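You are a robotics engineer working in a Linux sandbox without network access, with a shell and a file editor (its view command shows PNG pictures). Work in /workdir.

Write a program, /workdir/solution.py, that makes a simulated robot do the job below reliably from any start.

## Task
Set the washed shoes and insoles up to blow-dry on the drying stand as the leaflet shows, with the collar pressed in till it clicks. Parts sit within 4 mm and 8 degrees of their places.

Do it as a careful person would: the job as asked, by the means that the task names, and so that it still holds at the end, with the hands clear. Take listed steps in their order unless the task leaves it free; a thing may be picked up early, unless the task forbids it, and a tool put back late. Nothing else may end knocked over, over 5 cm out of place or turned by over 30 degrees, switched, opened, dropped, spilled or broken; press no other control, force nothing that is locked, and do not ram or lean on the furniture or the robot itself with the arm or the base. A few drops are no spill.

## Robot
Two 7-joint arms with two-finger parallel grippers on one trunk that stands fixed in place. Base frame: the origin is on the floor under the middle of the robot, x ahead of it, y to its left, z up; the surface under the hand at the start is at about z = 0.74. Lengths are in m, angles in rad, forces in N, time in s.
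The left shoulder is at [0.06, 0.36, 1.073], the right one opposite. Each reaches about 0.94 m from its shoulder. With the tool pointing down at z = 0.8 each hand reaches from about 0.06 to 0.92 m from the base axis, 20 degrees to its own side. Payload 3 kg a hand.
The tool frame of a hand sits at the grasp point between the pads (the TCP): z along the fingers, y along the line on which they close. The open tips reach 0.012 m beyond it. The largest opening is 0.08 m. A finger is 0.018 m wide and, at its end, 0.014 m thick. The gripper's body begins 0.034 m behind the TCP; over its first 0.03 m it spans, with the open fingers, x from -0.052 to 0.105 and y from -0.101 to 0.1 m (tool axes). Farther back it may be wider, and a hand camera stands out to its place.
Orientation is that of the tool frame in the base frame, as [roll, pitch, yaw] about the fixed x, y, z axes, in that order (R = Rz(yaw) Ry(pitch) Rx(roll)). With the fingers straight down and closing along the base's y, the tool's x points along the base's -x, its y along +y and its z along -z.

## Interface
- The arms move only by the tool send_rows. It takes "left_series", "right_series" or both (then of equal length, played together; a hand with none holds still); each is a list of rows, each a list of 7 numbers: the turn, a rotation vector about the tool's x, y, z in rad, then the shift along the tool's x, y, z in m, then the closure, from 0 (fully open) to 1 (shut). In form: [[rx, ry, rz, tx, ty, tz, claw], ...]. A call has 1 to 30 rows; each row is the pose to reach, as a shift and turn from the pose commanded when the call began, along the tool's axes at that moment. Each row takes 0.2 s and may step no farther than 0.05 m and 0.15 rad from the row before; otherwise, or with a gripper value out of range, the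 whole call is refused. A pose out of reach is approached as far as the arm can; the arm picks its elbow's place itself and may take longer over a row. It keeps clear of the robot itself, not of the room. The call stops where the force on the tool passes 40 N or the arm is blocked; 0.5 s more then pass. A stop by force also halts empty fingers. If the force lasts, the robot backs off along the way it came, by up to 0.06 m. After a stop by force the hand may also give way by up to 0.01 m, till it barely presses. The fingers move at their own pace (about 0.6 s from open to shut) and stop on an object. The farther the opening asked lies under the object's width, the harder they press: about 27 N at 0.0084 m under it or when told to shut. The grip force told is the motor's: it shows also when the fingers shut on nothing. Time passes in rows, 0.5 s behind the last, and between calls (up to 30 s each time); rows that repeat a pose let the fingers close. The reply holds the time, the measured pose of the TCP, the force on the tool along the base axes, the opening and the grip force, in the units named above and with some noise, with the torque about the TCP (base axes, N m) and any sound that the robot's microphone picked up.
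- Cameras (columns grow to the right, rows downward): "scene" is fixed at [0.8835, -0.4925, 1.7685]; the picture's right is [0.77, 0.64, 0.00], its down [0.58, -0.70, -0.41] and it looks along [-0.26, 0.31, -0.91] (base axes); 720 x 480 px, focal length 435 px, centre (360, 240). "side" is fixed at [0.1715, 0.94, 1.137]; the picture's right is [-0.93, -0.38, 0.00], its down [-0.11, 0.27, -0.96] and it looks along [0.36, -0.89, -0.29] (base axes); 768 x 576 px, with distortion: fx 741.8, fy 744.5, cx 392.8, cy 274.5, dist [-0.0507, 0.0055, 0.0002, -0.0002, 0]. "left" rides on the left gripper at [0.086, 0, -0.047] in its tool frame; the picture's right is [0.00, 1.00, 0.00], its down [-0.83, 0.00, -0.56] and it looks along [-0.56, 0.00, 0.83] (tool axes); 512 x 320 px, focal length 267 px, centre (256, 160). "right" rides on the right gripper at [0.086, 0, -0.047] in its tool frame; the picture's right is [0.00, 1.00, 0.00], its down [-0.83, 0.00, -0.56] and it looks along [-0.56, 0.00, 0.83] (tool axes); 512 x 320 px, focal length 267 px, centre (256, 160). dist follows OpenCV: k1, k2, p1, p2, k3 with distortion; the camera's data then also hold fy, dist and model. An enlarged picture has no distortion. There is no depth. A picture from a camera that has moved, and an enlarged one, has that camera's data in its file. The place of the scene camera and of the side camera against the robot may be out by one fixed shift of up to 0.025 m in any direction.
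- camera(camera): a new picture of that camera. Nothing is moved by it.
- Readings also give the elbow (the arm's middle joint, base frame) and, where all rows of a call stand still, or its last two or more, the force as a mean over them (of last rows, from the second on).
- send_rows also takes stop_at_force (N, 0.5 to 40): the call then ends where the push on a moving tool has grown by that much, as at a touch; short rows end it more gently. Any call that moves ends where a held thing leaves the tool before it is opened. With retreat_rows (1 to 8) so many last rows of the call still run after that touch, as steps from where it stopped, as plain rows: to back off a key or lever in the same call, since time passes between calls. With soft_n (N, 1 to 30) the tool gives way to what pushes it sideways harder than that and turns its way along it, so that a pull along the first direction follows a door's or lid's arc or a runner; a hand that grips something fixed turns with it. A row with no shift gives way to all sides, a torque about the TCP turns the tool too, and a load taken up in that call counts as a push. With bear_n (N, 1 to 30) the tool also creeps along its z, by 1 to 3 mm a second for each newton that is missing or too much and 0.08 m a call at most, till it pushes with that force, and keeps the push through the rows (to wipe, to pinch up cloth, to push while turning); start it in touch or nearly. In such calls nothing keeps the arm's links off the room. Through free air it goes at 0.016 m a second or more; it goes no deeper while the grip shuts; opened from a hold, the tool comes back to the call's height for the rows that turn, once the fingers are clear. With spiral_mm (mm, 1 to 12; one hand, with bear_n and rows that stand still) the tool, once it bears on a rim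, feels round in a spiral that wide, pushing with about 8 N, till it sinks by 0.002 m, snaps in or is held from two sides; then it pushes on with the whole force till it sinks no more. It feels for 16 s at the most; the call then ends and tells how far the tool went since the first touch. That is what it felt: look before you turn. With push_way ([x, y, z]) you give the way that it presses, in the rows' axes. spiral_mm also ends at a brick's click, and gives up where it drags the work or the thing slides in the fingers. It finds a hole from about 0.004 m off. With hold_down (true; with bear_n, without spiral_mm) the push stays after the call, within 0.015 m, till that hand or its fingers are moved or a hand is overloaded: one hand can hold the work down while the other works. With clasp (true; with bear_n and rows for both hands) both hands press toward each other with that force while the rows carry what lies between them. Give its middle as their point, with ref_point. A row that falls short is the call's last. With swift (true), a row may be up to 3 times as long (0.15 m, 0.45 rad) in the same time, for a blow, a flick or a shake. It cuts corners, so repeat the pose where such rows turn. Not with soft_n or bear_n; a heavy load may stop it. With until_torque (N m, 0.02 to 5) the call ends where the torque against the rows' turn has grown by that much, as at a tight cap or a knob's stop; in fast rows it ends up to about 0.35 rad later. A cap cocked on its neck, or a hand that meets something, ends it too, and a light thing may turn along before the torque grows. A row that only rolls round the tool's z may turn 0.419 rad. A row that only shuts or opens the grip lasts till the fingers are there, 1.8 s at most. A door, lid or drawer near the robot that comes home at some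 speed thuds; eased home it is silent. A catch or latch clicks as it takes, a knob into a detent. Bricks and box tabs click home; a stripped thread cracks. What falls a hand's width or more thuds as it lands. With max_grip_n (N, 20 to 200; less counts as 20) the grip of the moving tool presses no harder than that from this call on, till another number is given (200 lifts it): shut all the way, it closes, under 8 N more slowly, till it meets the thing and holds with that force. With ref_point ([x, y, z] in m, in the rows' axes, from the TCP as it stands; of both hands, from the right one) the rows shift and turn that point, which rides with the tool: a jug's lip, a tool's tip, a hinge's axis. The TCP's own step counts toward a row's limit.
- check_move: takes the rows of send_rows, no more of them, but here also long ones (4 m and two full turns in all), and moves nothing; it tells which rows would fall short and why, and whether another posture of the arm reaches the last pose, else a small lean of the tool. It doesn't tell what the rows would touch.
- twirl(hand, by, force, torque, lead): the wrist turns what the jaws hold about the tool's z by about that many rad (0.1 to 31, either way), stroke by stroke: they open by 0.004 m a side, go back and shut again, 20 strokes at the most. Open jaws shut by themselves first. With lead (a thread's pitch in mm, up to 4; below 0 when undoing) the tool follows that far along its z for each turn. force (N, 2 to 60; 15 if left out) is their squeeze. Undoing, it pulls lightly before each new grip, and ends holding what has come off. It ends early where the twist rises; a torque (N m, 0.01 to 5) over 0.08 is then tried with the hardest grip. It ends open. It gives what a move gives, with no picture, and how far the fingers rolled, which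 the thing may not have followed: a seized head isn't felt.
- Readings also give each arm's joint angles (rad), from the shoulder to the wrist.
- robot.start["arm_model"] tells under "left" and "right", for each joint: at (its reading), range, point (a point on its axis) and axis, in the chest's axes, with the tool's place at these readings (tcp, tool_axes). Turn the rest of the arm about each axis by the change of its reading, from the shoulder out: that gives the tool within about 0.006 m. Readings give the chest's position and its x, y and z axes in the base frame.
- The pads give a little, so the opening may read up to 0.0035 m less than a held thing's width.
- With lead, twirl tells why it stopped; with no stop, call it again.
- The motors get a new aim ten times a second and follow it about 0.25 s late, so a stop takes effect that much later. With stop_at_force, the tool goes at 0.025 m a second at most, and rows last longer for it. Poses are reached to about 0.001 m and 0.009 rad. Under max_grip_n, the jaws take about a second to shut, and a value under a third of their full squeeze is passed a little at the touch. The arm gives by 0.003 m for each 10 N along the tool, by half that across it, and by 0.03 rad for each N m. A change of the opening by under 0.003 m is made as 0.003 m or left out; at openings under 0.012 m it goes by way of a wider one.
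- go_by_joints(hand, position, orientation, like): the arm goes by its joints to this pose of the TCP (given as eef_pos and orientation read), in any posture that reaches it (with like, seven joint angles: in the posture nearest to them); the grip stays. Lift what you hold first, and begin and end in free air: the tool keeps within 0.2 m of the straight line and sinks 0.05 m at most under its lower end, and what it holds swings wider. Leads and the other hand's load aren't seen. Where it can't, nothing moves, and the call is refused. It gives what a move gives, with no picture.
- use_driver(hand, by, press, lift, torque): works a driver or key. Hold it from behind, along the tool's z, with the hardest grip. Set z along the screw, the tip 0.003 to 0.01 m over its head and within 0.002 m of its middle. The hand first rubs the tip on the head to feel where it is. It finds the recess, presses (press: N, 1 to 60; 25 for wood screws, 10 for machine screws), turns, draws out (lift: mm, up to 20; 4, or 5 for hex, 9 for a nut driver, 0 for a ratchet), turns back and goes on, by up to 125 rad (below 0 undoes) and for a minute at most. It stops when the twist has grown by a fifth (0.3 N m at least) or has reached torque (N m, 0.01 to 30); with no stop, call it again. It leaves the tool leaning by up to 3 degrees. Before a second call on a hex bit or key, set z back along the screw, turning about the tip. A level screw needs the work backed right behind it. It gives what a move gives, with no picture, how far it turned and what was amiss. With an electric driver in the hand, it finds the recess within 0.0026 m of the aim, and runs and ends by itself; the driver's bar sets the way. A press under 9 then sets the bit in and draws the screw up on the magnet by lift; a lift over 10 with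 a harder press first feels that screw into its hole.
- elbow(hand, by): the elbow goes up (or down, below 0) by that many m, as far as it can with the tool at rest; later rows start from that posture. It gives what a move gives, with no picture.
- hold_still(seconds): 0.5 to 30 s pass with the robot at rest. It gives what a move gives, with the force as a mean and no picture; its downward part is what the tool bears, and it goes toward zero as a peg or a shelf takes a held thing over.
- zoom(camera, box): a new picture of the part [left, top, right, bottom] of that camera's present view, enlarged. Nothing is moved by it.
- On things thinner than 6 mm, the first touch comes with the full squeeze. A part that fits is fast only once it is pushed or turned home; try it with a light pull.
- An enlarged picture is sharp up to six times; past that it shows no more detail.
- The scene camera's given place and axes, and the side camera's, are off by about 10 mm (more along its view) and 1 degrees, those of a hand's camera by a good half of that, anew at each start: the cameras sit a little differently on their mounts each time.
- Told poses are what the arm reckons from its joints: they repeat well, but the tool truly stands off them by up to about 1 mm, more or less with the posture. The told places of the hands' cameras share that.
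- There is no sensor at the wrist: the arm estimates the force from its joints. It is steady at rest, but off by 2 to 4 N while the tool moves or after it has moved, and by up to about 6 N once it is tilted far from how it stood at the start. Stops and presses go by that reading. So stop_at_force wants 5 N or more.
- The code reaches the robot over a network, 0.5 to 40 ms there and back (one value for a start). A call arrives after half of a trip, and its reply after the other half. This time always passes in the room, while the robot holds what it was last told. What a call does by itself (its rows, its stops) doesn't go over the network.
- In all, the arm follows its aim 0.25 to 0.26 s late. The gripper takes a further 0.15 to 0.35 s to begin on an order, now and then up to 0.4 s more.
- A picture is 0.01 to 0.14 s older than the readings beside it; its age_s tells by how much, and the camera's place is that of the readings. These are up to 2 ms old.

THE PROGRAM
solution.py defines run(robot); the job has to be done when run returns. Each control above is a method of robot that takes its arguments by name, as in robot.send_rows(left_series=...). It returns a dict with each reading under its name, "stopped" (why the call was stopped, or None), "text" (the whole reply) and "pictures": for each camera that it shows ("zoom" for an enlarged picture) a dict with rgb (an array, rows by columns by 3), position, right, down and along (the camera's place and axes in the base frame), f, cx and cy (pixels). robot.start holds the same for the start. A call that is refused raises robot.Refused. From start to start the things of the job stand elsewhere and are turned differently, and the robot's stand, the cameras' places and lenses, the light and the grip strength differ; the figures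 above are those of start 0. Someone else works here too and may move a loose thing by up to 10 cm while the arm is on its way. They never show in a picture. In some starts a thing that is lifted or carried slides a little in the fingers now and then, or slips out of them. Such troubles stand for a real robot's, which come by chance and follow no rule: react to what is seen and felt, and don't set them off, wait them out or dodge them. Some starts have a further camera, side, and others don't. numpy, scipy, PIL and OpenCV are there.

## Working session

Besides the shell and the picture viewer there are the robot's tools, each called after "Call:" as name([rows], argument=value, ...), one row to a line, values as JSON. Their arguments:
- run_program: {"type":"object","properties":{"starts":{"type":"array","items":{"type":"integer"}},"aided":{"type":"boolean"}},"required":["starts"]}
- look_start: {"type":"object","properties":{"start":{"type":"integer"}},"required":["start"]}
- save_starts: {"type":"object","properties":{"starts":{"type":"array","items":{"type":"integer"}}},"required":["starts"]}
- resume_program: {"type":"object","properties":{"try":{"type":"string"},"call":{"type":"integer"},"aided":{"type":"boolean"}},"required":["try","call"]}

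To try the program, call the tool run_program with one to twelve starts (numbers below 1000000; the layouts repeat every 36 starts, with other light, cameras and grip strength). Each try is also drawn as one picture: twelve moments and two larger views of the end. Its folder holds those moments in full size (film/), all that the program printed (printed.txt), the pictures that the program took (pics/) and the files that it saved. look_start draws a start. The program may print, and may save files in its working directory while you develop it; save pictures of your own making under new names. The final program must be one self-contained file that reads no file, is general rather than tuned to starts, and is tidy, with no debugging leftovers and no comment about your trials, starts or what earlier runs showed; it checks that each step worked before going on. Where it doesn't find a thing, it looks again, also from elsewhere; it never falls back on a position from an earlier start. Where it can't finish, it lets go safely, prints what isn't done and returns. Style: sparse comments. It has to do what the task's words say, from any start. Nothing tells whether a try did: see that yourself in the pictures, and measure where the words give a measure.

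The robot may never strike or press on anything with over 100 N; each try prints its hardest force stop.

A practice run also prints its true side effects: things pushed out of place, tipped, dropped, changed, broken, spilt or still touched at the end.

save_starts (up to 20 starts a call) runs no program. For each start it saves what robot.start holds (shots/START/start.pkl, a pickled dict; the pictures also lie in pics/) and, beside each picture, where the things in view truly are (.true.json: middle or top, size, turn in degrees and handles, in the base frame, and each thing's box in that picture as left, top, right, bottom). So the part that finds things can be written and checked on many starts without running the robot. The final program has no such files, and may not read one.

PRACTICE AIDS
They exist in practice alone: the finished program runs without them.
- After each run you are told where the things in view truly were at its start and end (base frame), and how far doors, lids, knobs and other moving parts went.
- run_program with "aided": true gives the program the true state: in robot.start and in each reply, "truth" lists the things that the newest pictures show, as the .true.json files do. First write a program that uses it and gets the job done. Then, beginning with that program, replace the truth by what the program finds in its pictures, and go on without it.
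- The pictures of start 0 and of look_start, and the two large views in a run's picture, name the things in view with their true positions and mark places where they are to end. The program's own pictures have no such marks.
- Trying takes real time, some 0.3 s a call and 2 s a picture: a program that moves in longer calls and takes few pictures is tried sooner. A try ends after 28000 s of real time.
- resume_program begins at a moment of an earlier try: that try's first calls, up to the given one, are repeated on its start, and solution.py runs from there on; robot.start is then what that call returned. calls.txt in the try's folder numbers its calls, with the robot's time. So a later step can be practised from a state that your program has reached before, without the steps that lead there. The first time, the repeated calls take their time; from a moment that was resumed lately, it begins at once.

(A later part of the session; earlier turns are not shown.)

```bash
cd /workdir && cat src/f_plan.py
```

```text
# ---------------------------------------------------------------- planning

SIDES = ('left', 'right')
STANDOFF = 85
PARK = {'left': shift(420, 500, 380) @ turn(z=-90) @ DOWN, 'right': shift(480, -400, 380) @ turn(z=-90) @ DOWN}


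def other_side(side):
    return SIDES[side == 'left']


def bulk(side, T):
    """Middles of balls of 62 mm radius that fill the arm from the hand to the elbow."""
    _, wrist, elbow, _ = posture(side, T)
    return np.vstack([apply(T, [(0, 0, -155), (0, 0, -207)]), np.linspace(wrist, elbow, 6)])


class Table:
    """The table fills a corner of the room: walls stand at its back and on its right.

    Until its edges are measured the walls count as near.
    """
    DEPTH, WIDTH = 830, 1280

    def __init__(self):
        self.front, self.back, self.right, self.left = 200, 1000, -510, 780

    def measure(self, views):
        front, left = table_edges(views)
        if front is not None:
            self.front, self.back = front, front + self.DEPTH
        if left is not None:
            self.right, self.left = left - self.WIDTH, left

    def holds(self, points, margin=25):
        x, y = points[..., 0], points[..., 1]
        return (abs(2 * x - self.front - self.back) < self.back - self.front - 2 * margin) & (
            abs(2 * y - self.right - self.left) < self.left - self.right - 2 * margin)


class Room:
    """What the hand, the wrist and a carried thing have to keep clear of."""

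    def __init__(self, things, table, floor, setbacks, hands=None):
        """All below the height floor counts as taken.

        setbacks lists the tool poses that have led to trouble, each with its hand.
        hands gives the pose and opening of each hand as an obstacle to the other; by default they are parked.
        """
        self.table, self.floor, self.setbacks = table, floor, setbacks
        self.parts = [(t.middle, t.mesh.radius, apply(t.T, t.mesh.cloud)) for t in things]
        self.tree = cKDTree(np.vstack([[(0, 0, -1e3)], *[part[2] for part in self.parts]]), balanced_tree=False)
        self.hands = hands or {side: (PARK[side], WIDE) for side in SIDES}
        self.balls = {side: bulk(side, T) for side, (T, _) in self.hands.items()}

    def to_other_arm(self, side, T, opening, balls):
        others, (there, width) = self.balls[other_side(side)], self.hands[other_side(side)]
        gap = min(cdist(balls, others).min() - 160, cdist(apply(T, hand_corners(opening)), others).min() - 62,
                  cdist(apply(there, hand_corners(width)), balls).min() - 62)
        if length(T[:3, 3] - there[:3, 3]) < 330:
            gap = min(gap, hand_gap(apply(inv(T) @ there, hand_mesh(round(width)).cloud[::3]), opening))
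        return gap

    def to_walls(self, points):
        table = self.table
        return min(table.back - points[:, 0].max(), points[:, 1].min() - table.right, points[:, 2].min() - self.floor)

    def distances(self, points, limit):
        return np.minimum(self.tree.query(points, distance_upper_bound=limit)[0], limit)

    def to_things(self, points, limit=30):
        return self.distances(points, limit).min()

    def gap(self, side, T, opening, load=None):
        """The least clearance, up to 30 mm, with the tool at T; load holds points in the tool frame."""
        balls = bulk(side, T)
        gap = min(self.to_walls(apply(T, hand_corners(opening))), self.to_walls(balls[2:]) - 62,
                  self.to_things(balls[2:], 92) - 62, balls[-1, 1] - self.table.right - 125,
                  self.to_other_arm(side, T, opening, balls))
        back, middle = inv(T), apply(T, (0, 0, -130))
        for centre, radius, points in self.parts:
            if gap > -5 and length(centre - middle) < radius + 215:
                gap = min(gap, hand_gap(apply(back, points), opening))
        if load is not None:
            points = apply(T, load)
            gap = min(gap, self.to_walls(points), self.to_things(points))
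        return gap

    def route(self, arm, goal):
        """The lowest clear way of the hand to the goal."""
        side, start, opening, load = arm.side, arm.T, max(arm.opening, arm.gap), arm.load
        leave, arrive = (min(15, self.gap(side, T, opening, load)) - 2 for T in (start, goal))

        def raised(T, height, inward):
            back = unit((SHOULDER[side] - T[:3, 3]) * (1, 1, 0))
            return shift(*(inward * back + max(height - T[2, 3], 0) * UP)) @ T

        def shortfall(legs, bound):
            worst = 0
            for poses, need in legs:
                if not np.isfinite(strain(side, np.array(poses))).all():
                    worst = max(worst, 3)
                if (posture(side, np.array(poses))[3] > 718).any():
                    worst = max(worst, 12)
                for T in poses:
                    if worst >= bound:
                        return worst
                    worst = max(worst, need - self.gap(side, T, opening, load))
            return worst

        def by(out, a, b):
            return [(between(start, out, 15, 6) + between(out, a, 22, 6), leave), (sweep(side, a, b), 22),
                    (between(b, goal, 22, 6), arrive)]

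        def ways():
            if max(np.divide(apart(start, goal), (60, 20))) < 1:
                yield [(between(start, goal, 15, 6), min(leave, arrive))]
            exits = [start] if arm.held or leave > 12 else [start @ shift(z=-60), start]
            low = min(start[2, 3], goal[2, 3])
            for rise, inward in sorted(itertools.product((0, 25, 50, 80, 120, 170, 240), (0, 50, 120, -70)),
                                       key=lambda pair: np.abs(pair).sum()):
                for out in exits:
                    yield by(out, raised(out, low + rise, inward), raised(goal, low + rise, inward))
            for _ in range(80):
                if least > 8:
                    height = RANDOM.uniform(low, 460)
                    a, b = (shift(*RANDOM.normal(size=2) * spread) @ raised(T, height, 0)
                            for T, spread in ((exits[0], 90), (goal, 40)))
                    yield by(exits[0], a, b)

        best, least = None, 18
        for legs in ways():
            missing = shortfall(legs, least)
            if missing < least:
                best, least = [T for poses, _ in legs for T in poses], missing
            if least <= 0:
                break
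        if best is None:
            raise Mishap(f'no clear way for the {side} hand')
        return best

    def doubt(self, side, T):
        """The cost of the tool poses' likeness to those that have led to trouble."""
        squares = [(T - bad)[..., :3, :] ** 2 for hand, bad in self.setbacks if hand == side]
        return sum(7 * np.exp(-(square / (0.3, 0.3, 0.3, 3600)).sum((-2, -1))) for square in squares)

    def toll(self, side, T, opening, closed):
        """The cost of the tight spots when the hand comes to T along its fingers and lifts from there."""
        ways = [(T @ shift(z=-back), opening) for back in (0, 20, 50, STANDOFF)]
        ways += [(shift(z=rise) @ T, closed) for rise in (25, 55)]
        strains, gap = strain(side, np.array([way[0] for way in ways])), 30
        for where, width in ways:
            gap = min(gap, self.gap(side, where, width))
            if gap < 0.6 or np.isinf(strains).any():
                return np.inf
        if gap < 12 and self.gap(side, T, closed) < 0.6:
            return np.inf
        return excess(11, gap, 3) + strains.max() - strains[0] + self.doubt(side, T)

    def viewpoint(self, side, target, distance, heading=None, slopes=(32, 44, 56), rate=None):
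        """An easy and clear tool pose from which the hand's camera looks at the target, and its cost.

        rate, if given, tells what a tool pose adds to the cost.
        """
        tries = list(itertools.product(range(0, 360, 15), slopes, (1, 1.2, 1.5)))
        poses = np.array([turn(y=slope - 55.8, z=yaw) @ DOWN for yaw, slope, _ in tries])
        for T, (_, _, far) in zip(poses, tries):
            T[:3, 3] = target - apply(T @ CAMERA, (0, 0, far * distance))
        yaws, slopes, fars = np.transpose(tries)
        costs = strain(side, poses) + self.doubt(side, poses) + 8 * (fars - 1) + (slopes - slopes.min()) / 24
        costs += excess(0.1, posture(side, poses)[0][:, 5], 0.2)
        if heading is not None:
            costs += (wrap(np.radians(yaws - heading)) / 0.3) ** 2
        for k in np.flatnonzero(np.isfinite(costs)) if rate else ():
            costs[k] += rate(poses[k])
        for k in np.argsort(costs):
            if np.isfinite(costs[k]) and self.gap(side, poses[k], WIDE) > 25:
                return costs[k], poses[k]
        return np.inf, None


class Stop:
    """A place where a thing can be taken up or put down, as the poses that it may have there and their costs.

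    actual is the pose of a thing that stands there now, if the fingers may press it into one of the others.
    After rate, costs holds a lower bound for each pose, hand and grasp; check makes the best of them exact.
    """

    def __init__(self, kind, poses, costs=0, seat=None, base=None, actual=None):
        self.kind, self.seat, self.base, self.actual = kind, seat, base, actual
        self.poses = (np.array(poses)[:, None] @ kind.twins).reshape(-1, 4, 4)
        self.extra = np.repeat(np.zeros(len(poses)) + costs, len(kind.twins))

    def rate(self, holds):
        tools = self.poses[:, None] @ np.array([g.T for g in holds])
        fine = (tools[..., 2, :3] @ hand_corners(60).T).min(-1) + tools[..., 2, 3] > 1
        fine &= [not (g.spare and self.seat) for g in holds]
        self.holds, self.checked = holds, {}
        self.costs = np.full((len(self.poses), 2, len(holds)), np.inf)
        for k, side in enumerate(SIDES):
            self.costs[:, k][fine] = strain(side, tools[fine])
        self.costs += self.extra[:, None, None]

    def check(self, room, side, g, taking):
        """Adds the clearance to the cost of the best pose for this hand and grasp; False if that was done before."""
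        k = self.costs[:, side, g].argmin()
        if (k, side, g) in self.checked:
            return False
        grasp = self.holds[g]
        T, best = self.poses[k] @ grasp.T, (np.inf, None)
        openings = [(grasp.opening, 0), (grasp.width + 7, 1 + taking)]
        if self.actual is not None:
            openings += [(grasp.width + 11, 1), (grasp.width + 28, 1)]
        for opening, price in openings:
            if price < best[0] and (self.kind.admits(inv(self.actual) @ T, opening - 1.5) if self.actual is not None
                                    else not price or self.kind.admits(grasp.T, opening)):
                best = min(best, (room.toll(SIDES[side], T, opening, grasp.width) + price, opening), key=first)
        self.costs[k, side, g] += best[0]
        self.checked[k, side, g] = best[1]
        return True

    def choice(self, side, g):
        """The thing's pose and the opening of the fingers."""
        k = self.costs[:, side, g].argmin()
        return self.poses[k], self.checked[k, side, g]


class InHand(Stop):
    """Where a chain begins if a hand has the thing already, in the last of the holds."""

    def __init__(self, arm):
        self.side = SIDES.index(arm.side)

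    def rate(self, holds):
        self.costs = np.full((1, 2, len(holds)), np.inf)
        self.costs[0, self.side, -1] = 0

    def check(self, *_):
        return False


class Handover(Stop):
    """Where a chain begins if one hand takes the thing from the source and passes it to the other."""
    TURNS = np.array([turn(z=yaw) @ turn(y=tilt) @ turn(z=spin) @ DOWN for yaw in range(0, 360, 20)
                      for tilt in (20, 40, 60, 80, 95) for spin in range(0, 360, 30)])
    SPOTS = sorted(itertools.product((500,), (0, -120, 120), (200, 300)), key=lambda s: abs(s[1]) + 3 * s[2])

    def __init__(self, kind, source):
        self.kind, self.source = kind, source

    def rate(self, holds):
        self.source.rate(holds)
        self.holds, self.checked = holds, {}
        tools = np.array([g.T for g in holds])
        self.takers = [k for k, g in enumerate(holds) if not g.spare]
        facing = np.einsum('gi,tli->gtl', tools[:, :3, 2], (self.kind.twins[:, None] @ tools[self.takers])[..., :3, 2])
        self.pairs = np.where(facing < 0.3, 22 + 3 * facing, np.inf) + np.array([g.cost for g in holds])[:, None, None]
        self.pairs = np.stack([self.pairs, self.pairs])
        self.costs = np.full((len(self.kind.twins), 2, len(holds)), np.inf)
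        for side in (0, 1):
            self.costs[:, side, self.takers] = self.totals(side).min(0)

    def totals(self, side):
        """The costs by the giver's grasp, the twin and the taker's grasp."""
        return self.source.costs[:, 1 - side].min(0)[:, None, None] + self.pairs[side]

    def best(self, side, g):
        totals = self.totals(side)[..., self.takers.index(g)]
        return np.unravel_index(totals.argmin(), totals.shape)

    def check(self, room, side, g, _):
        pick, twin = self.best(side, g)
        if not self.source.check(room, 1 - side, pick, True):
            if (side, pick, twin, g) in self.checked:
                return False
            cost, self.checked[side, pick, twin, g] = self.meeting(room, side, self.holds[pick], twin, self.holds[g])
            self.pairs[side, pick, twin, self.takers.index(g)] += cost
        self.costs[:, side, self.takers] = self.totals(side).min(0)
        return True

    def meeting(self, room, side, pick, twin, grasp):
        """The cost of passing the thing between these grasps, and the giver's pose for it."""
        giver, taker = SIDES[1 - side], SIDES[side]
        relative, gap = inv(pick.T) @ self.kind.twins[twin] @ grasp.T, 30
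        for own, other in ((0, 0), (0, 25), (25, 0), (0, 55), (55, 0)):
            T = shift(z=other) @ inv(relative) @ shift(z=-own)
            for giving, taking in ((pick.opening, grasp.opening), (pick.width, grasp.width)):
                gap = min(gap, hand_gap(apply(T, hand_mesh(round(giving)).cloud[::3]), taking))
            if gap < 6:
                return np.inf, None
        for spot in self.SPOTS:
            poses = shift(*spot) @ self.TURNS
            ways = [(giver, poses), (giver, poses @ shift(z=-STANDOFF)),
                    (taker, poses @ relative), (taker, poses @ relative @ shift(z=-STANDOFF))]
            costs = sum(strain(arm, T) + excess(T[:, 2, 2], -0.5, 0.4) + room.doubt(arm, T) for arm, T in ways) / 2
            for k in np.argsort(costs)[:25]:
                if np.isfinite(costs[k]) and all(room.gap(arm, T[k], WIDE) > 25 for arm, T in ways) and cdist(
                        bulk(giver, poses[k])[1:], bulk(taker, poses[k] @ relative)[1:]).min() > 230:
                    return costs[k] + excess(16, gap, 3), poses[k]
        return np.inf, None

    def choice(self, side, g):
        """The giver's grasp and pose, and the twin that the taker goes by."""
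        pick, twin = self.best(side, g)
        return pick, self.checked[side, pick, twin, g], self.kind.twins[twin]


def cheapest(room, holds, stops, bound):
    """The best chain of up to three carries from the first stop to the second, as its cost and its carries.

    A carry is (from, to, side, grasp). Clearances are worked out only for chains that look best.
    """
    stops = [copy.copy(stop) for stop in stops]
    for stop in stops:
        stop.rate(holds)
    prices = np.tile([12 + g.cost for g in holds], 2)
    least = np.array([stop.costs.min(0).ravel() for stop in stops])
    legs = np.array([(least + row + prices).min(1) for row in least])
    np.fill_diagonal(legs, 0)
    while True:
        onward = legs.copy()
        onward[1:, 0] = np.inf
        totals = onward[0][:, None] + onward + onward[:, 1]
        a, b = np.unravel_index(totals.argmin(), totals.shape)
        if not totals[a, b] < bound:
            return np.inf, []
        chain = list(dict.fromkeys([0, a, b, 1]))
        carries = [(m, n, *divmod((least[m] + least[n] + prices).argmin(), len(holds)))
                   for m, n in zip(chain, chain[1:])]
        for m, side, g in sorted((m, side, g) for *ends, side, g in carries for m in ends):
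            if stops[m].check(room, side, g, m == 0):
                least[m] = stops[m].costs.min(0).ravel()
                legs[m] = legs[:, m] = (least + least[m] + prices).min(1)
                legs[m, m] = 0
                break
        else:
            return totals[a, b], [(stops[m], stops[n], side, g) for m, n, side, g in carries]
```

```bash
cd /workdir && sed -n 1,460p src/g_job.py
```

```text
# ---------------------------------------------------------------- knowing where things are

ALLOWED = (4, 8)
ROUGHLY = (7, 14)
NEAR = (14, 25)
LEANS = np.array([shift(z=5) @ turn(x=lean) @ shift(z=-5) for lean in (-5, 0, 5)])
FINGERTIPS = np.array([spin @ turn(y=tilt) @ shift(-10 * (tilt > 0), 0, 12) @ DOWN @ turn(z=flip)
                       for spin in SPINS[::2] for tilt in (0, 25, 45) for flip in (0, 90, 180, 270)])
ASKEW = np.array([shift(z=rise) @ spin @ turn(y=12) @ inv(spin) for rise in (6, 13, 20) for spin in SPINS[::3]])
NUDGES = np.array([(0, 0), (0, 5), (0, -5), (5, 0), (-5, 0), (7, 7), (7, -7), (-7, 7), (-7, -7)])


class Scene:
    """The arms, the things on the table and the ways to keep track of them.

    built_in holds the seats of the parts that later ones cover; they are known by the stand's place.
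    lost holds the things that were last forgotten, as a hint where to look for them.
    """

    def __init__(self, robot):
        self.sounds = []
        self.arms = {side: Arm(robot, side, self.sounds) for side in SIDES}
        self.table, self.things, self.built_in = Table(), [], {}
        self.setbacks, self.aim, self.lost = [], None, []
        for side, arm in self.arms.items():
            arm.partner = self.arms[other_side(side)]

    def all(self, kind):
        return [thing for thing in self.things if thing.kind is kind]

    def others(self, *things):
        return [other for other in self.things if other not in things]

    def held(self):
        return [arm.held for arm in self.arms.values() if arm.held]

    def missing(self):
        return [kind for kind in KINDS if len(self.all(kind)) < kind.count]

    def forget(self, thing):
        self.things.remove(thing)
        self.lost = [thing, *self.lost[:3]]

    def headroom(self):
        """The height up to which there may be things that aren't known."""
        return max(({LEAFLET: 265, DRYER: 190}.get(kind, 80) for kind in self.missing()), default=0)

    def room(self, *without):
        return Room(self.others(*without), self.table, self.headroom(), self.setbacks)

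    def present(self, *without):
        """The room with the arms where they are now."""
        hands = {side: (arm.T, arm.gap) for side, arm in self.arms.items()}
        return Room(self.others(*without), self.table, self.headroom(), self.setbacks, hands)

    @property
    def stand(self):
        return self.all(STAND)[0]

    def sitter(self, seat, leeway):
        """The thing that rests within the leeway (mm, degrees) of the seat, if any."""
        home = self.stand.T @ seat.local @ seat.sag
        for thing in self.others(*self.held()):
            if thing.kind is seat.kind and np.less(seat.kind.misfit(thing.T, home), leeway).all():
                return thing

    def go(self, arm, T):
        """Takes the hand to T in stretches, shorter ones near the wall, and sets the elbow right between them."""
        room = self.present(arm.held)
        poses = room.route(arm, T)
        while True:
            elbows = posture(arm.side, np.array([arm.T, *poses[:10]]))[2]
            stretch = int(np.clip((elbows[:, 1].min() - self.table.right - 110) / 18, 3, 10))
            if abs(arm.joints[2]) > 0.035 * stretch and room.gap(arm.side, arm.T, arm.gap, arm.load) > 16:
                arm.unwind()
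            if not poses:
                return
            stretch = 3 if abs(arm.joints[2]) > 0.5 else stretch
            arm.follow(poses[:stretch])
            poses = poses[stretch:]

    def go_look(self, arm, T):
        """Takes an empty hand as far towards a viewpoint as it gets."""
        arm.opening = WIDE
        try:
            self.go(arm, T)
        except Slip:
            raise
        except Mishap as mishap:
            log('LOOK', mishap)
            self.setbacks.append((arm.side, T))
            self.back_off(arm)

    def back_off(self, arm):
        """Draws an empty hand gently out of whatever it is in."""
        if not arm.held and self.present().gap(arm.side, arm.T, WIDE) < 12:
            back = arm.T @ shift(z=-50)
            arm.play(between(arm.T, back if back[2, 3] > arm.T[2, 3] else shift(z=20) @ back, 12, 6), stop_at_force=15)

    def park(self, arm):
        if apart(arm.T, PARK[arm.side])[0] > 20:
            self.go(arm, PARK[arm.side])

    def use(self, side):
        self.park(self.arms[side].partner)
        return self.arms[side]

    def views(self, side, spots, distance, headings=(None,)):
        """Pictures of those spots that the hand can get a look at."""
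        arm, views = self.use(side), []
        for spot, heading in itertools.product(spots, headings):
            T = self.room().viewpoint(side, np.array(spot, float), distance, heading)[1]
            if T is not None:
                self.go_look(arm, T)
                views.append(arm.picture())
        return views

    def overview(self, side, offset=0):
        sign = 1 if side == 'left' else -1
        spots = [(x + offset, sign * (y + offset), 0) for x, y in ((470, 130), (820, 130), (820, 400), (470, 400))]
        return self.views(side, spots, 430)

    def glances(self, spot, distance=300):
        """Pictures of the spot from three sides, by the empty hand that gets there best."""
        options = []
        for side in SIDES:
            cost, T = self.room().viewpoint(side, spot, distance)
            if T is not None and not self.arms[side].held:
                options.append((cost + length(T[:3, 3] - self.arms[side].T[:3, 3]) / 300, side, heading_of(T @ DOWN)))
        if not options:
            return []
        _, side, yaw = min(options)
        return self.views(side, [spot], distance, yaw + np.array([-65, 0, 65]))

    def survey(self):
        """Measures the table, finds the things and sets the hands' cameras right."""
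        views, arms = [], list(self.arms.values())
        for arm in arms:
            own = self.overview(arm.side)
            arm.white = white_of(own)
            locate_fingers(arm, own)
            if arm.side == 'left':
                self.table.measure(own)
            views += own
        self.find(views, (LEAFLET, STAND))
        if self.all(STAND):
            calibrate(arms, [self.stand], views, (8, 6, 4, 3, 2))
        self.find(views)
        self.seek(views, False)
        for side, headings in (('right', (-50, 20, 90)), ('left', (-90, -20, 50))):
            views += self.views(side, [self.stand.middle], 330, headings)
        calibrate(arms, [self.stand], views, (6, 4, 3))
        for arm in arms:
            locate_fingers(arm, views)
        calibrate(arms, self.things, views, (6, 4, 2.5, 1.5, 1.5))
        for spout in self.all(SPOUT):
            clues = Clues(views, self.others(spout), self.table)
            own, reverse = (clues.refine(Thing(SPOUT, T))[0] for T in (spout.T, spout.T @ SPOUT.reversals[0]))
            log('ends', round(own, 2), round(reverse, 2))
            if reverse > own - 0.18:
                self.inspect(spout)
        self.seek(views, False)

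    def sightings(self, clues, kind, fallen):
        """The best guesses at one more thing of the kind, with their scores."""
        found = [clues.search(kind)] if fallen or kind is not INSOLE else []
        for rack in self.all(RACK) if kind is INSOLE else ():
            found += clues.racked(rack, [y for y in (-20, 20) if all(
                length(apply(rack.T, (0, y, 41)) - insole.middle) > 15 for insole in self.all(INSOLE))])
        if kind is DRYER:
            found.append(clues.search(kind, rests=[IN_HOLDER.local @ IN_HOLDER.sag]))
            found += [clues.choose(kind, holder.T @ IN_HOLDER.local @ SPINS) for holder in self.all(HOLDER)]
        if kind is HOLDER:
            found += [clues.choose(kind, shift(*dryer.T[:2, 3]) @ SPINS) for dryer in self.all(DRYER)]
        found += [clues.refine(Thing(kind, t.T), t.spread is LOOSE) for t in self.lost if t.kind is kind]
        if fallen and kind.candidates:
            if self.all(STAND):
                seats = np.array([self.stand.T @ seat.local @ seat.sag for seat in SEATS if seat.kind is kind])
                found += [clues.refine(Thing(kind, T @ alike)) for T in seats for alike in kind.alike]
                for score, thing in (clues.refine(Thing(kind, T @ askew), True) for T in seats for askew in ASKEW):
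                    found.append((max(score, kind.needs * (score > 0.8)), thing))
            score, thing = clues.search(kind, True)
            found.append((score - 0.15, thing))
        return found

    def find(self, views, kinds=KINDS, fallen=False):
        """Adds the missing things that the views show, and tries again if the new ones may have hidden others."""
        clues, count = Clues(views, self.others(*self.held()), self.table), len(self.things)
        for kind in kinds:
            misses = 0
            while kind in self.missing() and misses < 2:
                score, thing = max(self.sightings(clues, kind, fallen), key=first, default=(0, None))
                log('find', kind.name, round(score, 2), thing and six(thing.T))
                if score < kind.needs:
                    misses += 1
                else:
                    self.things.append(thing)
                    clues.add(thing)
        if len(self.things) > count and set(kinds) & set(self.missing()):
            self.find(views, kinds, fallen)

    def seek(self, views, fallen=True):
        """Looks over the whole table, and again from other places, as long as something is missing."""
        for offset in (-40, 50, 0):
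            if not self.missing():
                return
            for side in SIDES:
                if not self.arms[side].held:
                    views = views[-10:] + self.overview(side, offset)
            self.find(views, fallen=fallen or not offset)
        if self.missing():
            raise Stuck(f'the {self.missing()[0].name} cannot be found')

    def track(self, thing, views, spread=None):
        """Fits the thing anew, with whatever is seated on it, and returns the share of its outline that is found."""
        riders = {self.sitter(seat, NEAR) for seat in SEATS} - {None} if thing.kind is STAND else ()
        before, level, others = thing.T, thing.level, self.others(thing)
        if spread is None:
            spread = SLIDING if thing.spread is LOOSE and len(views) < 2 else thing.spread
        starts = [before, *level @ LEANS] if thing.on_edge else before @ thing.kind.alike
        found = best_fit(thing, views, others, starts, spread)
        if found < 0.88 and spread[1] and not thing.on_edge:
            starts = [shift(*level[:2, :2] @ nudge) @ thing.T for nudge in NUDGES]
            found = best_fit(thing, views, others, starts, spread, enough=0.88)
        tell_ends(thing, views, others)
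        for rider in riders:
            rider.T = thing.T @ inv(before) @ rider.T
        return found

    def update(self, views):
        """Corrects the things that the views show well and forgets those that are gone.

        Only its handle tells how the dryer is turned.
        """
        def shows(view, thing):
            points = apply(inv(thing.T), view.outline(thing, self.others(thing))[0])
            return (length(view.T[:3, 3] - thing.middle) < 520
                    and view.project(apply(thing.T, thing.kind.marks[0]))[1].mean() > 0.6
                    and len(points[points[:, 0] > 70] if thing.kind is DRYER else points) > 25)

        for thing in self.others(*self.held(), *self.all(LEAFLET), *self.built_in):
            good = [view for view in views if shows(view, thing)]
            if len(good) > 1 and self.track(thing, good) < 0.42:
                self.forget(thing)

    def inspect(self, thing):
        """Finds the thing anew in close pictures."""
        views = self.glances(thing.middle, 150 + thing.mesh.radius)
        self.forget(thing)
        self.find(views, [thing.kind], True)

    def review(self, spot):
        """Takes a fresh look around the spot and finds whatever is no longer where it was."""
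        if not self.missing():
            self.built_in = {thing: seat for thing, seat in self.built_in.items() if self.sitter(COVERS[seat], NEAR)}
        views = self.glances(spot)
        self.update(views)
        if self.missing():
            known = list(self.things)
            self.find(views, fallen=True)
            self.seek(views)
            for thing in self.others(*known):
                self.inspect(thing)
            for thing, seat in self.built_in.items() if self.all(STAND) else ():
                thing.T = self.stand.T @ seat.local


# ---------------------------------------------------------------- the job

def slides(tool, grip, drops, tilts, sides):
    """Poses to which a held thing may have slid and turned between the pads, the likeliest first."""
    down = -tool[2, :3] * (1, 0, 1)
    aside = np.cross(down, (0, 1, 0))
    tries = itertools.product((0, 7, 14, 21, -7, 29)[:drops], (0, -9, 9, -18, 18, -28, 28, -38, 38)[:tilts],
                              (0, -9, 9)[:sides])
    return [tool @ shift(*(drop * down + x * aside)) @ turn(y=tilt) @ inv(grip)
            for drop, tilt, x in sorted(tries, key=np.linalg.norm)]


class Placing:
    """One attempt to carry the held thing to where and to leave it there.

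    short is how far that pose lies above the seat, depth how far the thing is then sunk in, and slack how far from
    that pose it counts as arrived.
    watched tells whether the other hand has a view from the side; it is None until that hand is called.
    """

    def __init__(self, job, arm, stop, where):
        self.job, self.arm, self.thing, self.seat, self.base = job, arm, arm.held, stop.seat, stop.base
        self.local, self.watched = inv(self.frame) @ where, None
        self.short = max(self.local[2, 3] - stop.seat.local[2, 3], 0) if stop.seat else 0
        self.depth = stop.seat.depth - self.short if stop.seat else 0
        self.way = where[:3, 2] if self.depth else UP
        self.slack = 4 if self.thing.kind is COLLAR else 6 if self.depth else 9

    @property
    def frame(self):
        return self.base.T if self.base else np.eye(4)

    def above(self, height):
        return shift(*(height * self.way)) @ self.frame @ self.local @ self.arm.grip

    @property
    def left(self):
        return dot(self.arm.T[:3, 3] - self.above(0)[:3, 3], self.way)

    @property
    def on_rim(self):
        return self.left > self.depth - 4 > 0

    def check_room(self):
        arm, T = self.arm, self.above(0)
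        if self.job.room(self.thing).gap(arm.side, T, arm.gap) < -2 or np.isinf(strain(arm.side, T, 719)):
            raise Mishap(f'the {self.thing.kind.name} has turned too far in the fingers')

    def check_base(self):
        """Corrects the base's place as far as the hand's camera shows it."""
        base = self.base
        if base:
            view = self.arm.picture()
            shown = len(view.outline(base, self.job.others(base))[0])
            if shown > 80 and self.job.track(base, [view], (2, 2, 0, 0, 0, 0.006)) < 0.45:
                raise Mishap(f'the {base.kind.name} is not where it was', base)

    def side_view(self):
        """The other hand's picture. An insole is free along its slot, so the slot is measured in it as well."""
        view = self.arm.partner.picture(self.thing, 35)
        if self.thing.kind is INSOLE and self.base:
            self.job.track(self.base, [view], (2, 0, 0, 0, 0, 0))
        return view

    def measure(self):
        self.job.check_grip(self.arm)
        if self.arm.unsure and self.watched is None:
            self.watched = self.job.call_helper(self.arm)
        if self.watched:
            self.job.look_across(self.arm, self.side_view())
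        self.check_room()

    def bear(self, force, **options):
        self.arm.play([self.arm.T] * 8, bear_n=force, push_way=(-self.way @ self.arm.T[:3, :3]).tolist(), **options)

    def rise(self, by):
        self.arm.line(shift(*(by * self.way)) @ self.arm.T, 8)

    def aim(self, height):
        self.check_base()
        self.measure()
        if self.arm.feel(self.above(height), 12):
            raise Jam(f'the {self.thing.kind.name} met something on its way down')
        self.arm.settle(self.above(height))

    def lower(self):
        """Feels its way down, slowest at the rim, and gives way to the sides where it sticks; True if it arrives."""
        if not (self.on_rim and self.arm.feel(self.above(self.depth - 4), 6, 1)):
            self.arm.feel(self.above(0 if self.short > 1 else -3), 7)
        log('touch: left', round(self.left, 1))
        if self.left > 3:
            self.measure()
        before = np.inf
        while self.depth and self.slack - 1 < self.left < before - 2:
            before = self.left
            self.bear(9, soft_n=5)
            log('bear: left', round(self.left, 1), 'off', six(inv(self.above(self.left)) @ self.arm.T))
        return abs(self.left) < self.slack

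    def realign(self):
        """Lines the thing up anew as the other hand sees it, but does not pull out what has entered and may cling."""
        if self.on_rim:
            self.rise(4)
        self.arm.unsure = True
        self.check_base()
        self.measure()
        self.arm.feel(self.above(self.left), 15)
        return self.lower()

    def feel_round(self):
        """Searches for the opening in a spiral and goes on down from where it is found."""
        if not self.on_rim or self.thing.kind is INSOLE:
            return False
        self.bear(9, spiral_mm=3)
        log('spiral: left', round(self.left, 1), 'off', six(inv(self.above(self.left)) @ self.arm.T))
        self.local[:2, 3] = (inv(self.frame) @ self.thing.T)[:2, 3]
        return abs(self.left) < self.slack or not self.on_rim and self.lower()

    def sink(self):
        """An insole that went in leaning may jump when let go, so it is straightened and lowered if there is room."""
        arm, home, room = self.arm, self.frame @ self.seat.local, self.job.room(self.thing)
        lean = np.degrees(np.arcsin((inv(home) @ self.thing.T)[2, 1]))
        for rise, angle in itertools.product((0, 2, 4), np.linspace(np.copysign(5.5, lean), lean, 4)):
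            T = home @ shift(z=10 + rise) @ turn(x=angle) @ shift(z=-10) @ arm.grip
            if np.isfinite(strain(arm.side, T)) and room.gap(arm.side, T, arm.gap) > 0:
                log('SINK', rise, angle)
                arm.feel(T, 9)
                return

    def carry(self):
        arm, thing, depth = self.arm, self.thing, self.depth
        self.job.aim = arm.side, self.above(0)
        there = np.less(apart(thing.T, self.frame @ self.local), NEAR).all() and self.left < 4
        if there:
            arm.settle(shift(z=2) @ arm.T)
            heights = [2]
        else:
            self.check_room()
            self.job.lift(arm)
            self.job.go(arm, self.above(depth + 35))
            heights = [depth + 12, depth + (12 if thing.kind is INSOLE else 5)]
        try:
            for height in heights:
                self.aim(height)
            if not (self.lower() or depth and (self.realign() or self.feel_round())):
                raise Jam(f'the {thing.kind.name} does not go down into its place')
        except Mishap:
            if arm.held and there and thing.kind is SPOUT:
                log('LEFT ON')
                return self.job.setbacks.append(self.job.aim)
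            if arm.held and self.left < depth + 20:
                self.rise(depth + 20 - self.left)
            raise

    def release(self, opening):
        """Presses the thing home, lets go and looks at how it sits.

        The dryer is let go by degrees: if it tips over with a jolt, it can lever the collar out.
        """
        arm, thing, seat = self.arm, self.thing, self.seat
        if seat and seat.push > 7:
            self.bear(seat.push)
        if seat in SEATS[-2:] and not self.job.clicked:
            self.bear(30)
        if self.short > 1 and thing.kind is INSOLE:
            self.sink()
        log('put: left', round(self.left, 1))
        arm.held = None
        thing.T = self.frame @ (seat.local @ turn(z=heading_of(self.local)) @ seat.sag if seat else self.local)
        for step in arm.gap + np.array([-3.5, 2.5, 12] if thing.kind is DRYER and seat else [12]):
            arm.open(min(opening, step))
        arm.line(arm.T @ shift(z=-STANDOFF), 12)
        self.check_base()
        self.job.watch(thing, [arm.picture(thing), self.side_view()] if self.watched else [arm.picture(thing)])


class Job(Scene):
    def __init__(self, robot):
        super().__init__(robot)
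        self.tries, self.done, self.failures = dict.fromkeys(SEATS, 0), set(), 0

    @property
    def clicked(self):
        """The collar snaps as its catch takes and pops if it comes free."""
        return self.sounds[-1:] == ['snap']

    def filled(self, seat):
        """Whether the seat holds its thing. What was found right once is allowed a wider error of measurement."""
        if seat.kind is COLLAR:
            return self.clicked and bool(self.sitter(seat, ROUGHLY))
        if self.sitter(seat, seat.leeway * (1.3 if seat in self.done else 1)):
```

```bash
cd /workdir && sed -n 460,900p src/g_job.py
```

```text
        if self.sitter(seat, seat.leeway * (1.3 if seat in self.done else 1)):
            self.done.add(seat)
            return True
        self.done.discard(seat)
        return False

    def next_seats(self):
        """The open seats of the first unfinished step, or of a held thing's step if it has something to go on.

        After several tries a rough fit has to do.
        """
        steps = [[seat for seat in seats
                  if not (self.filled(seat) or self.tries[seat] > 3 and self.sitter(seat, ROUGHLY))] for seats in STEPS]
        for before, seats in zip([[], *STEPS], steps):
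            if seats and seats[0].kind in [thing.kind for thing in self.held()]:
                if all(self.sitter(seat, ROUGHLY) for seat in before):
                    return seats
        return next(filter(None, steps), [])

    def free_spots(self, thing, room):
        """Up to four places in the middle of the table that have room for the thing."""
        spots, chosen = itertools.product(range(420, 700, 45), range(-360, 361, 45)), []
        for spot in sorted(spots, key=lambda s: abs(s[0] - 540) + abs(s[1])):
            if len(chosen) < 4 and all(length(np.subtract(spot, other)) > 120 for other in chosen):
                if room.to_things([(*spot, 15)], 200) > thing.mesh.radius + 25:
                    chosen.append(spot)
        return chosen

    def stations(self, thing, room):
        """Places where the thing can be put down to be taken anew."""
        kind, stops = thing.kind, []
        if kind is INSOLE:
            rack = self.all(RACK)[0]
            return [Stop(kind, [rack.T @ seat.local @ twin], 0, seat, rack) for seat in IN_RACK for twin in RACK.twins
                    if room.to_things(apply(rack.T @ seat.local, [(0, 0, 35)])) > 10]
        yaws = (0,) if kind.round else range(0, 360 // len(kind.twins), 30)
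        for spot, yaw, rest in itertools.product(self.free_spots(thing, room), yaws, kind.rests):
            T = turn(z=yaw) @ rest
            stops.append(Stop(kind, [shift(*(spot - apply(T, thing.mesh.centre)[:2])) @ T]))
        if kind is DRYER:
            sockets = [(self.all(HOLDER)[0], IN_HOLDER)] + [(self.stand, IN_COLLAR)] * self.clicked
            stops += [Stop(kind, [base.T @ seat.local @ shift(z=z) @ spin for z in (0, 8, 16)], (0, 1, 2), seat, base)
                      for base, seat in sockets for spin in SPINS]
        return stops

    def goal(self, seat):
        home = self.stand.T @ seat.local
        if seat.kind is not INSOLE:
            return Stop(seat.kind, [home], seat=seat, base=self.stand)
        leans = span(21, 3)
        sunk = np.minimum(20, 2.1 / np.tan(np.radians(abs(leans) + 0.01)))
        return Stop(INSOLE, [home @ shift(z=20 - d / 2) @ turn(x=a) @ shift(z=-d / 2) for a, d in zip(leans, sunk)],
                    (leans / 5) ** 2 + 2 * (sunk < 19), seat, self.stand)

    def plan(self, thing, goal, *without):
        """The cost and the carries: direct if that is easy, else by way of a station or of the other hand.

        A spout that is on is only turned in place: if it were pulled off, its joiner would come along.
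        """
        kind, room, source, own = thing.kind, self.room(thing, *without), Stop(thing.kind, [thing.T]), []
        if thing.on_edge:
            leans = span(21, 3)
            poses = [thing.level @ shift(z=10) @ turn(x=lean) @ shift(z=-10) for lean in leans]
            source = Stop(kind, poses, (leans / 3) ** 2, actual=thing.T)
        for arm in self.arms.values():
            if arm.held:
                source, own = InHand(arm), [Grasp(arm.grip, arm.grasp.width, 8, 0, arm.grasp.spare)]
        best = cheapest(room, kind.holds() + own, [source, goal], np.inf)
        if kind is SPOUT and goal.seat and self.sitter(goal.seat, NEAR if best[1] else ROUGHLY):
            return best
        for enough, spare, start in ((28, False, source), (50, True, source), (50, True, Handover(kind, source))):
            if best[0] > enough:
                stops = [start, goal, *self.stations(thing, room)]
                best = min(best, cheapest(room, kind.holds(spare) + own, stops, best[0]), key=first)
        return best

    def watch(self, thing, views):
        """Fits the thing to a close picture of one hand or of both, and raises Mishap if it isn't there."""
        spread, least = ((4 * (len(views) > 1), 2, 0, 0.08, 0, 0.02), 0.3) if thing.on_edge else (None, 0.5)
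        if self.track(thing, views, spread) < least:
            raise Mishap(f'the {thing.kind.name} is not where it was', thing)

    def take(self, arm, thing, where, grasp, opening):
        """Grips the thing as if it lay at where; False if it has moved so far that a new plan is needed."""
        def frame():
            return thing.level if thing.on_edge else thing.T

        seen_as, T = inv(frame()) @ where, where @ grasp.T
        self.aim, arm.opening = (arm.side, T), opening
        self.go(arm, T @ shift(z=-STANDOFF))
        for look in range(6):
            self.watch(thing, [arm.picture(thing)])
            before, T = T, frame() @ seen_as @ grasp.T
            if np.greater(apart(T, where @ grasp.T), (8, 8)).any():
                return False
            arm.line(T @ shift(z=-45 if look else -55))
            if look and np.less(apart(T, before), (2.5, 3)).all():
                break
        racked = thing.on_edge and self.rack_of(thing)
        self.grip(arm, thing, T, grasp)
        if racked:
            self.ease(arm, racked)
        return True

    def rack_of(self, insole):
        return next((rack for rack in self.all(RACK) if length(rack.middle - insole.middle) < 50), None)

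    def ease(self, arm, rack):
        """An insole that leans outward jams in the rack, so it is set upright, which draws the rack a little nearer."""
        insole = arm.held
        lean = np.degrees(np.arcsin(insole.T[2, 1]))
        way = -np.sign(lean) * insole.level[:3, 1]
        if abs(lean) > 7 and dot(way, insole.middle - rack.middle) > 0:
            angle = min(abs(lean) - 4, 10)
            pull = shift(*3.5 * angle * way)
            upright = insole.T @ shift(z=10) @ turn(x=-np.sign(lean) * angle) @ shift(z=-10)
            for thing in [rack] + [other for other in self.others(insole) if other.on_edge and self.rack_of(other)]:
                thing.T = pull @ thing.T
            log('EASE', lean, pull[:3, 3])
            arm.line(pull @ upright @ arm.grip, 3)

    def grip(self, arm, thing, T, grasp):
        """Goes in along the fingers to T, shuts them and checks the hold."""
        opening, upright = arm.opening, thing.T[2, 2] > 0.9999 and thing.kind is not INSOLE
        arm.settle(T @ shift(z=-45))
        stopped = arm.feel(T, 9)
        if apply(T, hand_corners(opening))[:, 2].min() < 2.5:
            stopped = stopped or arm.feel(shift(z=-4) @ T, 6)
            arm.settle(shift(z=0.7) @ arm.T if stopped else T)
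        if apart(arm.T, T)[0] > 3.5:
            raise Mishap(f'the hand met something on its way to the {thing.kind.name}', thing)
        grip = grasp.T @ shift(z=(inv(T) @ arm.T)[2, 3])
        arm.open(0)
        arm.held, arm.grasp, arm.grip, arm.seen, arm.width = thing, grasp, grip, None, arm.gap
        arm.unsure, arm.strange = thing.kind is INSOLE, False
        if not arm.grips(grasp) or abs(arm.gap - grasp.width) > 6 or self.check_grip(arm) < 0.3:
            arm.held = None
            arm.open(opening)
            raise Mishap(f'the {thing.kind.name} is not well between the fingers', thing)
        if upright:
            arm.unsure |= max(apart(arm.grip, grip)) > 4
            arm.grip, thing.T = grip, arm.T @ inv(grip)

    def fit_held(self, arm, view, starts, spread):
        """The share of the held thing's outline that is found from the best of these starts, and the grip there."""
        thing, others = arm.held, self.others(arm.held)
        found = best_fit(thing, [view], others, starts, spread, arm.T, 0.9)
        if thing.kind is DRYER and found < 0.9:
            found = best_fit(thing, [view], others, thing.T @ DRYER.alike, spread, arm.T)
        grip, thing.T = inv(thing.T) @ arm.T, arm.T @ inv(arm.grip)
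        return found, grip

    def check_grip(self, arm):
        """Measures how the held thing sits in the fingers and returns the share of its outline that is found.

        After the first time only a clear slide counts.
        """
        thing = arm.held
        if thing.kind is DRYER and arm.grasp.close:
            arm.unsure = True
            return 1
        view, edge_on = arm.picture(thing), thing.kind is INSOLE and arm.grasp.width < 6
        if arm.seen is None or edge_on:
            spread = (0, 1, 0, 0, 0, 0) if edge_on else (2, 1, 2, 0.01, 0.06, 0.01)
            found, arm.grip = self.fit_held(arm, view, [arm.T @ inv(arm.grip)], spread)
            arm.seen = arm.grip
        else:
            thing.T = arm.T @ inv(arm.seen)
            found = fit(thing, [view], self.others(thing), (1,), np.zeros(6), arm.T)
            better, seen = self.fit_held(arm, view, slides(arm.T, arm.seen, 4, 5, 1), (2, 1, 2, 0.04, 0.06, 0.02))
            log('regrip', round(found, 2), round(better, 2), six(inv(seen) @ arm.seen))
            if better > found + 0.07 and (arm.unsure or np.greater(apart(inv(seen), inv(arm.seen)), (2, 3)).any()):
                found, arm.grip, arm.seen = better, arm.grip @ inv(arm.seen) @ seen, seen
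                log('ADOPT')
            arm.unsure |= found < 0.6 or max(apart(arm.seen, arm.grasp.T)) > 7 or abs(arm.gap - arm.width) > 2
        thing.T = arm.T @ inv(arm.grip)
        return found

    def call_helper(self, arm):
        """Brings the other hand to where it sees the held thing from the side; False if that fails."""
        helper, thing, room = arm.partner, arm.held, self.present()
        rim = apply(inv(arm.grip), thing.mesh.hull[::len(thing.mesh.hull) // 40 + 1])

        def rate(T):
            eye = apply(inv(arm.T) @ T, CAMERA[:3, 3])
            hidden = hand_mesh(round(arm.gap)).hides(eye, rim).mean()
            crowded = max(110 - room.to_other_arm(helper.side, T, WIDE, bulk(helper.side, T)), 0)
            return 40 * hidden + 30 * (1 - abs(unit(eye)[1])) ** 2 + (crowded / 25) ** 2

        T = room.viewpoint(helper.side, thing.middle - 15 * UP, 340, slopes=(20, 32, 44), rate=rate)[1]
        if T is not None:
            self.go_look(helper, T)
        return T is not None and apart(helper.T, T)[0] < 80

    def look_across(self, arm, view):
        """Measures with the other hand's camera how the held thing has slid and turned between the pads."""
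        found, grip = self.fit_held(arm, view, slides(arm.T, arm.grip, 6, 9, 3), (9, 1, 9, 0, 0.2, 0))
        grip = grip @ shift(y=(inv(grip) @ arm.grip)[1, 3])
        log('across', arm.held.kind.name, round(found, 2), six(inv(grip) @ arm.grip), truth_of(arm.held))
        arm.strange = found < 0.5
        if found > 0.6 and max(apart(inv(grip), inv(arm.grip))) > 1.2:
            arm.grip = arm.seen = grip
            arm.held.T = arm.T @ inv(grip)

    def hand_over(self, giver, where, twin, grasp):
        """Brings the held thing to where the other hand can take it with that grasp, and passes it on."""
        thing, taker = giver.held, giver.partner
        self.aim = giver.side, where
        self.lift(giver)
        self.go(giver, where)
        self.check_grip(giver)
        self.aim, taker.opening = (taker.side, thing.T @ twin @ grasp.T), grasp.opening
        self.go(taker, thing.T @ twin @ grasp.T @ shift(z=-STANDOFF))
        self.check_grip(giver)
        if giver.unsure:
            self.look_across(giver, taker.picture(thing, 35))
        self.grip(taker, thing, thing.T @ twin @ grasp.T, grasp)
        giver.held = None
        giver.open(giver.grasp.opening)
        giver.line(giver.T @ shift(z=-STANDOFF), 12)
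        self.park(giver)

    def lift(self, arm):
        if arm.held.mesh.lowest(arm.held.T) < 70:
            arm.line(shift(z=35) @ arm.T, 8)

    def put(self, arm, stop, where, opening):
        if stop.seat in SEATS:
            self.tries[stop.seat] += 1
        placing = Placing(self, arm, stop, where)
        placing.carry()
        placing.release(opening)

    def carry(self, thing, source, stop, side, g):
        """Works on one carry of a plan; False if it has to be planned anew, as it does after a handover."""
        passing, taking = isinstance(source, Handover), (source, side, g)
        if passing:
            pick, meeting, twin = source.choice(side, g)
            taking = source.source, 1 - side, pick
        arm = self.use(SIDES[taking[1]])
        if not arm.held:
            where, opening = taking[0].choice(*taking[1:])
            if not self.take(arm, thing, where, stop.holds[taking[2]], opening):
                return False
        if passing:
            self.hand_over(arm, meeting, twin, stop.holds[g])
        else:
            self.put(arm, stop, *stop.choice(side, g))
        return not passing

    def idle(self, thing):
        """Whether this is a part that is neither seated nor in the rack."""
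        seated = any(self.sitter(seat, NEAR) is thing for seat in SEATS)
        return bool(thing.kind.candidates) and not (seated or thing.on_edge)

    def loose(self, thing):
        return self.idle(thing) and not (thing.kind is DRYER and thing.T[2, 2] > 0.9)

    def move_aside(self, thing):
        """Lays the thing down on a free spot some way off, as it lies if it is loose; False if there is no way."""
        kind, room = thing.kind, self.room(thing)
        levels = [shift(*-apply(T, thing.mesh.centre)[:2], -thing.mesh.lowest(T)) @ T
                  for T in ([thing.T] if self.loose(thing) else kind.rests)]
        poses = np.array([shift(*spot) @ spin @ level for spot in self.free_spots(thing, room) for spin in SPINS
                          for level in levels if length(spot - thing.middle[:2]) > 110])
        for _ in range(5 if len(poses) else 0):
            cost, carries = self.plan(thing, Stop(kind, poses, abs(poses[:, 1, 3]) / 30))
            log('ASIDE', kind.name, thing.middle.round(), round(cost, 1), len(carries))
            if cost > 90:
                break
            if self.carry(thing, *carries[0]) and len(carries) == 1:
                return True
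        return False

    def make_room(self, thing, goal):
        """Moves aside the thing, a loose part next to it or one that is in the arm's way; False if none can be."""
        cloud = apply(thing.T, thing.mesh.cloud[::5])
        gaps = {t: cdist(cloud, apply(t.T, t.mesh.cloud[::5])).min() for t in self.things if self.idle(t)}
        for other in sorted(gaps, key=gaps.get):
            if gaps[other] < 45 and self.loose(other) or self.plan(thing, goal, other)[1]:
                if self.move_aside(other):
                    return True
        return False

    def drags(self, thing):
        """The clear ways to move a thing towards open space with the shut fingers, the best first.

        Each gives the hand, its pose, the shift, and whether it bears on the top rather than pushes from behind.
        """
        whole, room, cloud = self.room(), self.room(thing), apply(thing.T, thing.mesh.cloud)
        top = cloud[(cloud[:, 2] - 0.4 * length((cloud - thing.middle)[:, :2])).argmax()]
        points = cloud[cloud[:, 2] > cloud[:, 2].min() + 3][::3] + UP

        def promise(way):
            gaps = np.array([room.distances(points + share * way, 45) for share in (0, 0.1, 0.25, 0.5, 0.75, 1)])
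            blocked = (gaps < 3).mean(1)
            reach = min(length((top + way - shoulder)[:2]) for shoulder in SHOULDER.values())
            return gaps[-1].mean() - 250 * (blocked.max() - blocked[0]) - abs(reach - 560) / 6 + RANDOM.normal()

        def clear(room, side, poses):
            return all(np.isfinite(strain(side, T)) and room.gap(side, T, 0) > 2.5 for T in poses)

        ways = np.array([far * spin[:3, 0] for spin in SPINS for far in (45, 90, 135)])
        scores = np.array([promise(way) for way in ways])
        ways = [ways[k] for k in np.argsort(-scores)[:10] if scores[k] > scores.max() - 12]
        for on_top, way in itertools.product((False, True) if top[2] > 12 else (True,), ways):
            behind = thing.middle + unit(way) * (dot(cloud - thing.middle, unit(way)).min() - 25)
            poses = shift(*(top + 7 * UP if on_top else (*behind[:2], max(top[2] - 25, 7)))) @ FINGERTIPS
            costs = np.array([strain(side, poses) + room.doubt(side, poses) + 6 * poses[:, 2, 2] for side in SIDES])
            for hand, k in sorted(np.argwhere(np.isfinite(costs)).tolist(), key=lambda at: costs[tuple(at)]):
                down = [shift(z=z) @ poses[k] for z in (0, 15, 30, 50)]
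                along = [shift(*share * way) @ down[0] for share in (0.25, 0.5, 0.75, 1)] + [shift(*way) @ down[-1]]
                if clear(whole, SIDES[hand], down) and clear(room, SIDES[hand], along):
                    yield SIDES[hand], poses[k], way, on_top

    def drag(self, thing):
        for side, T, way, on_top in itertools.islice(self.drags(thing), 1):
            arm = self.use(side)
            log('DRAG', side, thing.middle.round(), way.round(), on_top, six(T @ DOWN))
            self.aim, arm.opening = (side, T), 0
            self.go(arm, shift(z=50) @ T)
            if arm.feel(shift(z=-15 * on_top) @ T, 6) == on_top:
                T = shift(z=-2 * on_top) @ arm.T
                arm.play([T, T, *between(T, shift(*way) @ T, 5, 3)], stop_at_force=18)
                log('  dragged', (arm.T - T)[:3, 3], arm.force, arm.gap)
                thing.T = shift(*(arm.T - T)[:2, 3]) @ thing.T
            arm.line(shift(z=50) @ arm.T)

    def bring(self, seats):
        """Takes one step towards filling one of the seats."""
        kind = seats[0].kind
        for arm in self.arms.values():
            if arm.held and arm.held.kind is not kind:
                self.give_up(arm)
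        for seat, cover in COVERS.items():
            if cover.kind is kind and self.sitter(seat, ROUGHLY):
                self.built_in[self.sitter(seat, ROUGHLY)] = seat
        settled = [self.sitter(seat, ROUGHLY) for seat in SEATS if seat.kind is kind and seat not in seats]
        things = self.held() or [thing for thing in self.all(kind) if thing not in settled]
        things.sort(key=lambda thing: abs(thing.middle[1]))
        seat = max(seats, key=lambda seat: (self.stand.T @ seat.local)[0, 3])
        for thing in list(things):
            spot = apply(inv(self.stand.T), thing.middle)
            if (abs(spot[:2]) < (170, 115)).all():
                things, seat = [thing], min(seats, key=lambda seat: length(seat.local[:3, 3] - spot))
        cost, carries, thing = min([(*self.plan(thing, self.goal(seat)), thing) for thing in things], key=first)
        log('plan', kind.name, round(cost, 1), len(carries), carries and type(carries[0][0]).__name__)
        if cost > 50 and self.sitter(seat, 1.5 * seat.leeway if carries else ROUGHLY):
            self.tries[seat] += 4
            return
        strange = self.failures > 1 and any(arm.held and arm.strange for arm in self.arms.values())
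        if strange or not carries or self.failures % 5 == 4:
            for arm in self.arms.values():
                if arm.held:
                    self.give_up(arm)
            if (carries or not self.make_room(thing, self.goal(seat))) and self.loose(thing):
                self.drag(thing)
            raise Mishap(f'there is no way to bring the {kind.name} to its place', thing)
        self.carry(thing, *carries[0])

    def recover(self, mishap):
        """Backs away and takes stock."""
        thing = mishap.thing
        if self.aim and not isinstance(mishap, Slip):
            self.setbacks.append(self.aim)
        spot = (thing.middle if thing else self.aim[1][:3, 3]) * (1, 1, 0)
        for arm in self.arms.values():
            self.back_off(arm)
            arm.unsure = True
        if thing in self.others(*self.held()):
            self.forget(thing)
        if self.missing() or not self.held() or isinstance(mishap, Jam):
            self.review(spot)

    def work(self):
        self.survey()
        trouble, shaken, checked = None, False, False
        for _ in range(120):
            try:
                if trouble or self.missing():
                    mishap, trouble, shaken = trouble or Mishap('something is missing'), None, True
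                    self.recover(mishap)
                elif shaken and not self.held():
                    shaken = False
                    self.review(self.stand.middle)
                elif self.next_seats():
                    checked = False
                    self.bring(self.next_seats())
                    self.failures = 0
                elif not checked:
                    self.review(self.all(DRYER)[0].middle)
                    self.review(self.stand.middle)
                    checked = True
                else:
                    return
            except Mishap as mishap:
                log('MISHAP', mishap)
                trouble, self.failures = mishap, self.failures + 1
                if self.failures > 16:
                    raise Stuck(str(mishap)) from mishap

    def set_down(self, arm):
        """Lowers the held thing as it is, on a free spot if there is one, and lets go."""
        thing = arm.held
        for spot in self.free_spots(thing, self.room(thing)):
            with contextlib.suppress(Mishap):
                if arm.held:
                    self.lift(arm)
                    self.go(arm, shift(*(spot - thing.middle[:2]), 60 - thing.mesh.lowest(thing.T)) @ arm.T)
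                break
        for _ in range(4):
            if not arm.held or arm.feel(shift(z=-100) @ arm.T, 7):
                break
        arm.held = None
        arm.open(arm.gap + 14)
        self.back_off(arm)

    def give_up(self, arm):
        thing = arm.held
        self.set_down(arm)
        raise Mishap(f'the {thing.kind.name} had to be set down', thing)

    def finish(self):
        """Gets the hands empty and clear, and tells what isn't done."""
        for arm in sorted(self.arms.values(), key=lambda arm: arm.T[2, 3]):
            with contextlib.suppress(Mishap, arm.robot.Refused):
                if arm.held:
                    self.set_down(arm)
                self.park(arm)
        undone = [seat.kind.name for seat in SEATS
                  if not (self.all(STAND) and self.sitter(seat, ALLOWED) and (self.clicked or seat.kind is not COLLAR))]
        print('Not in place: ' + ', '.join(undone) if undone else 'All parts are in place.')


def run(robot):
    job = Job(robot)
    try:
        job.work()
    except (Mishap, Stuck, robot.Refused) as reason:
        print(f'Cannot go on: {reason}')
    job.finish()
```

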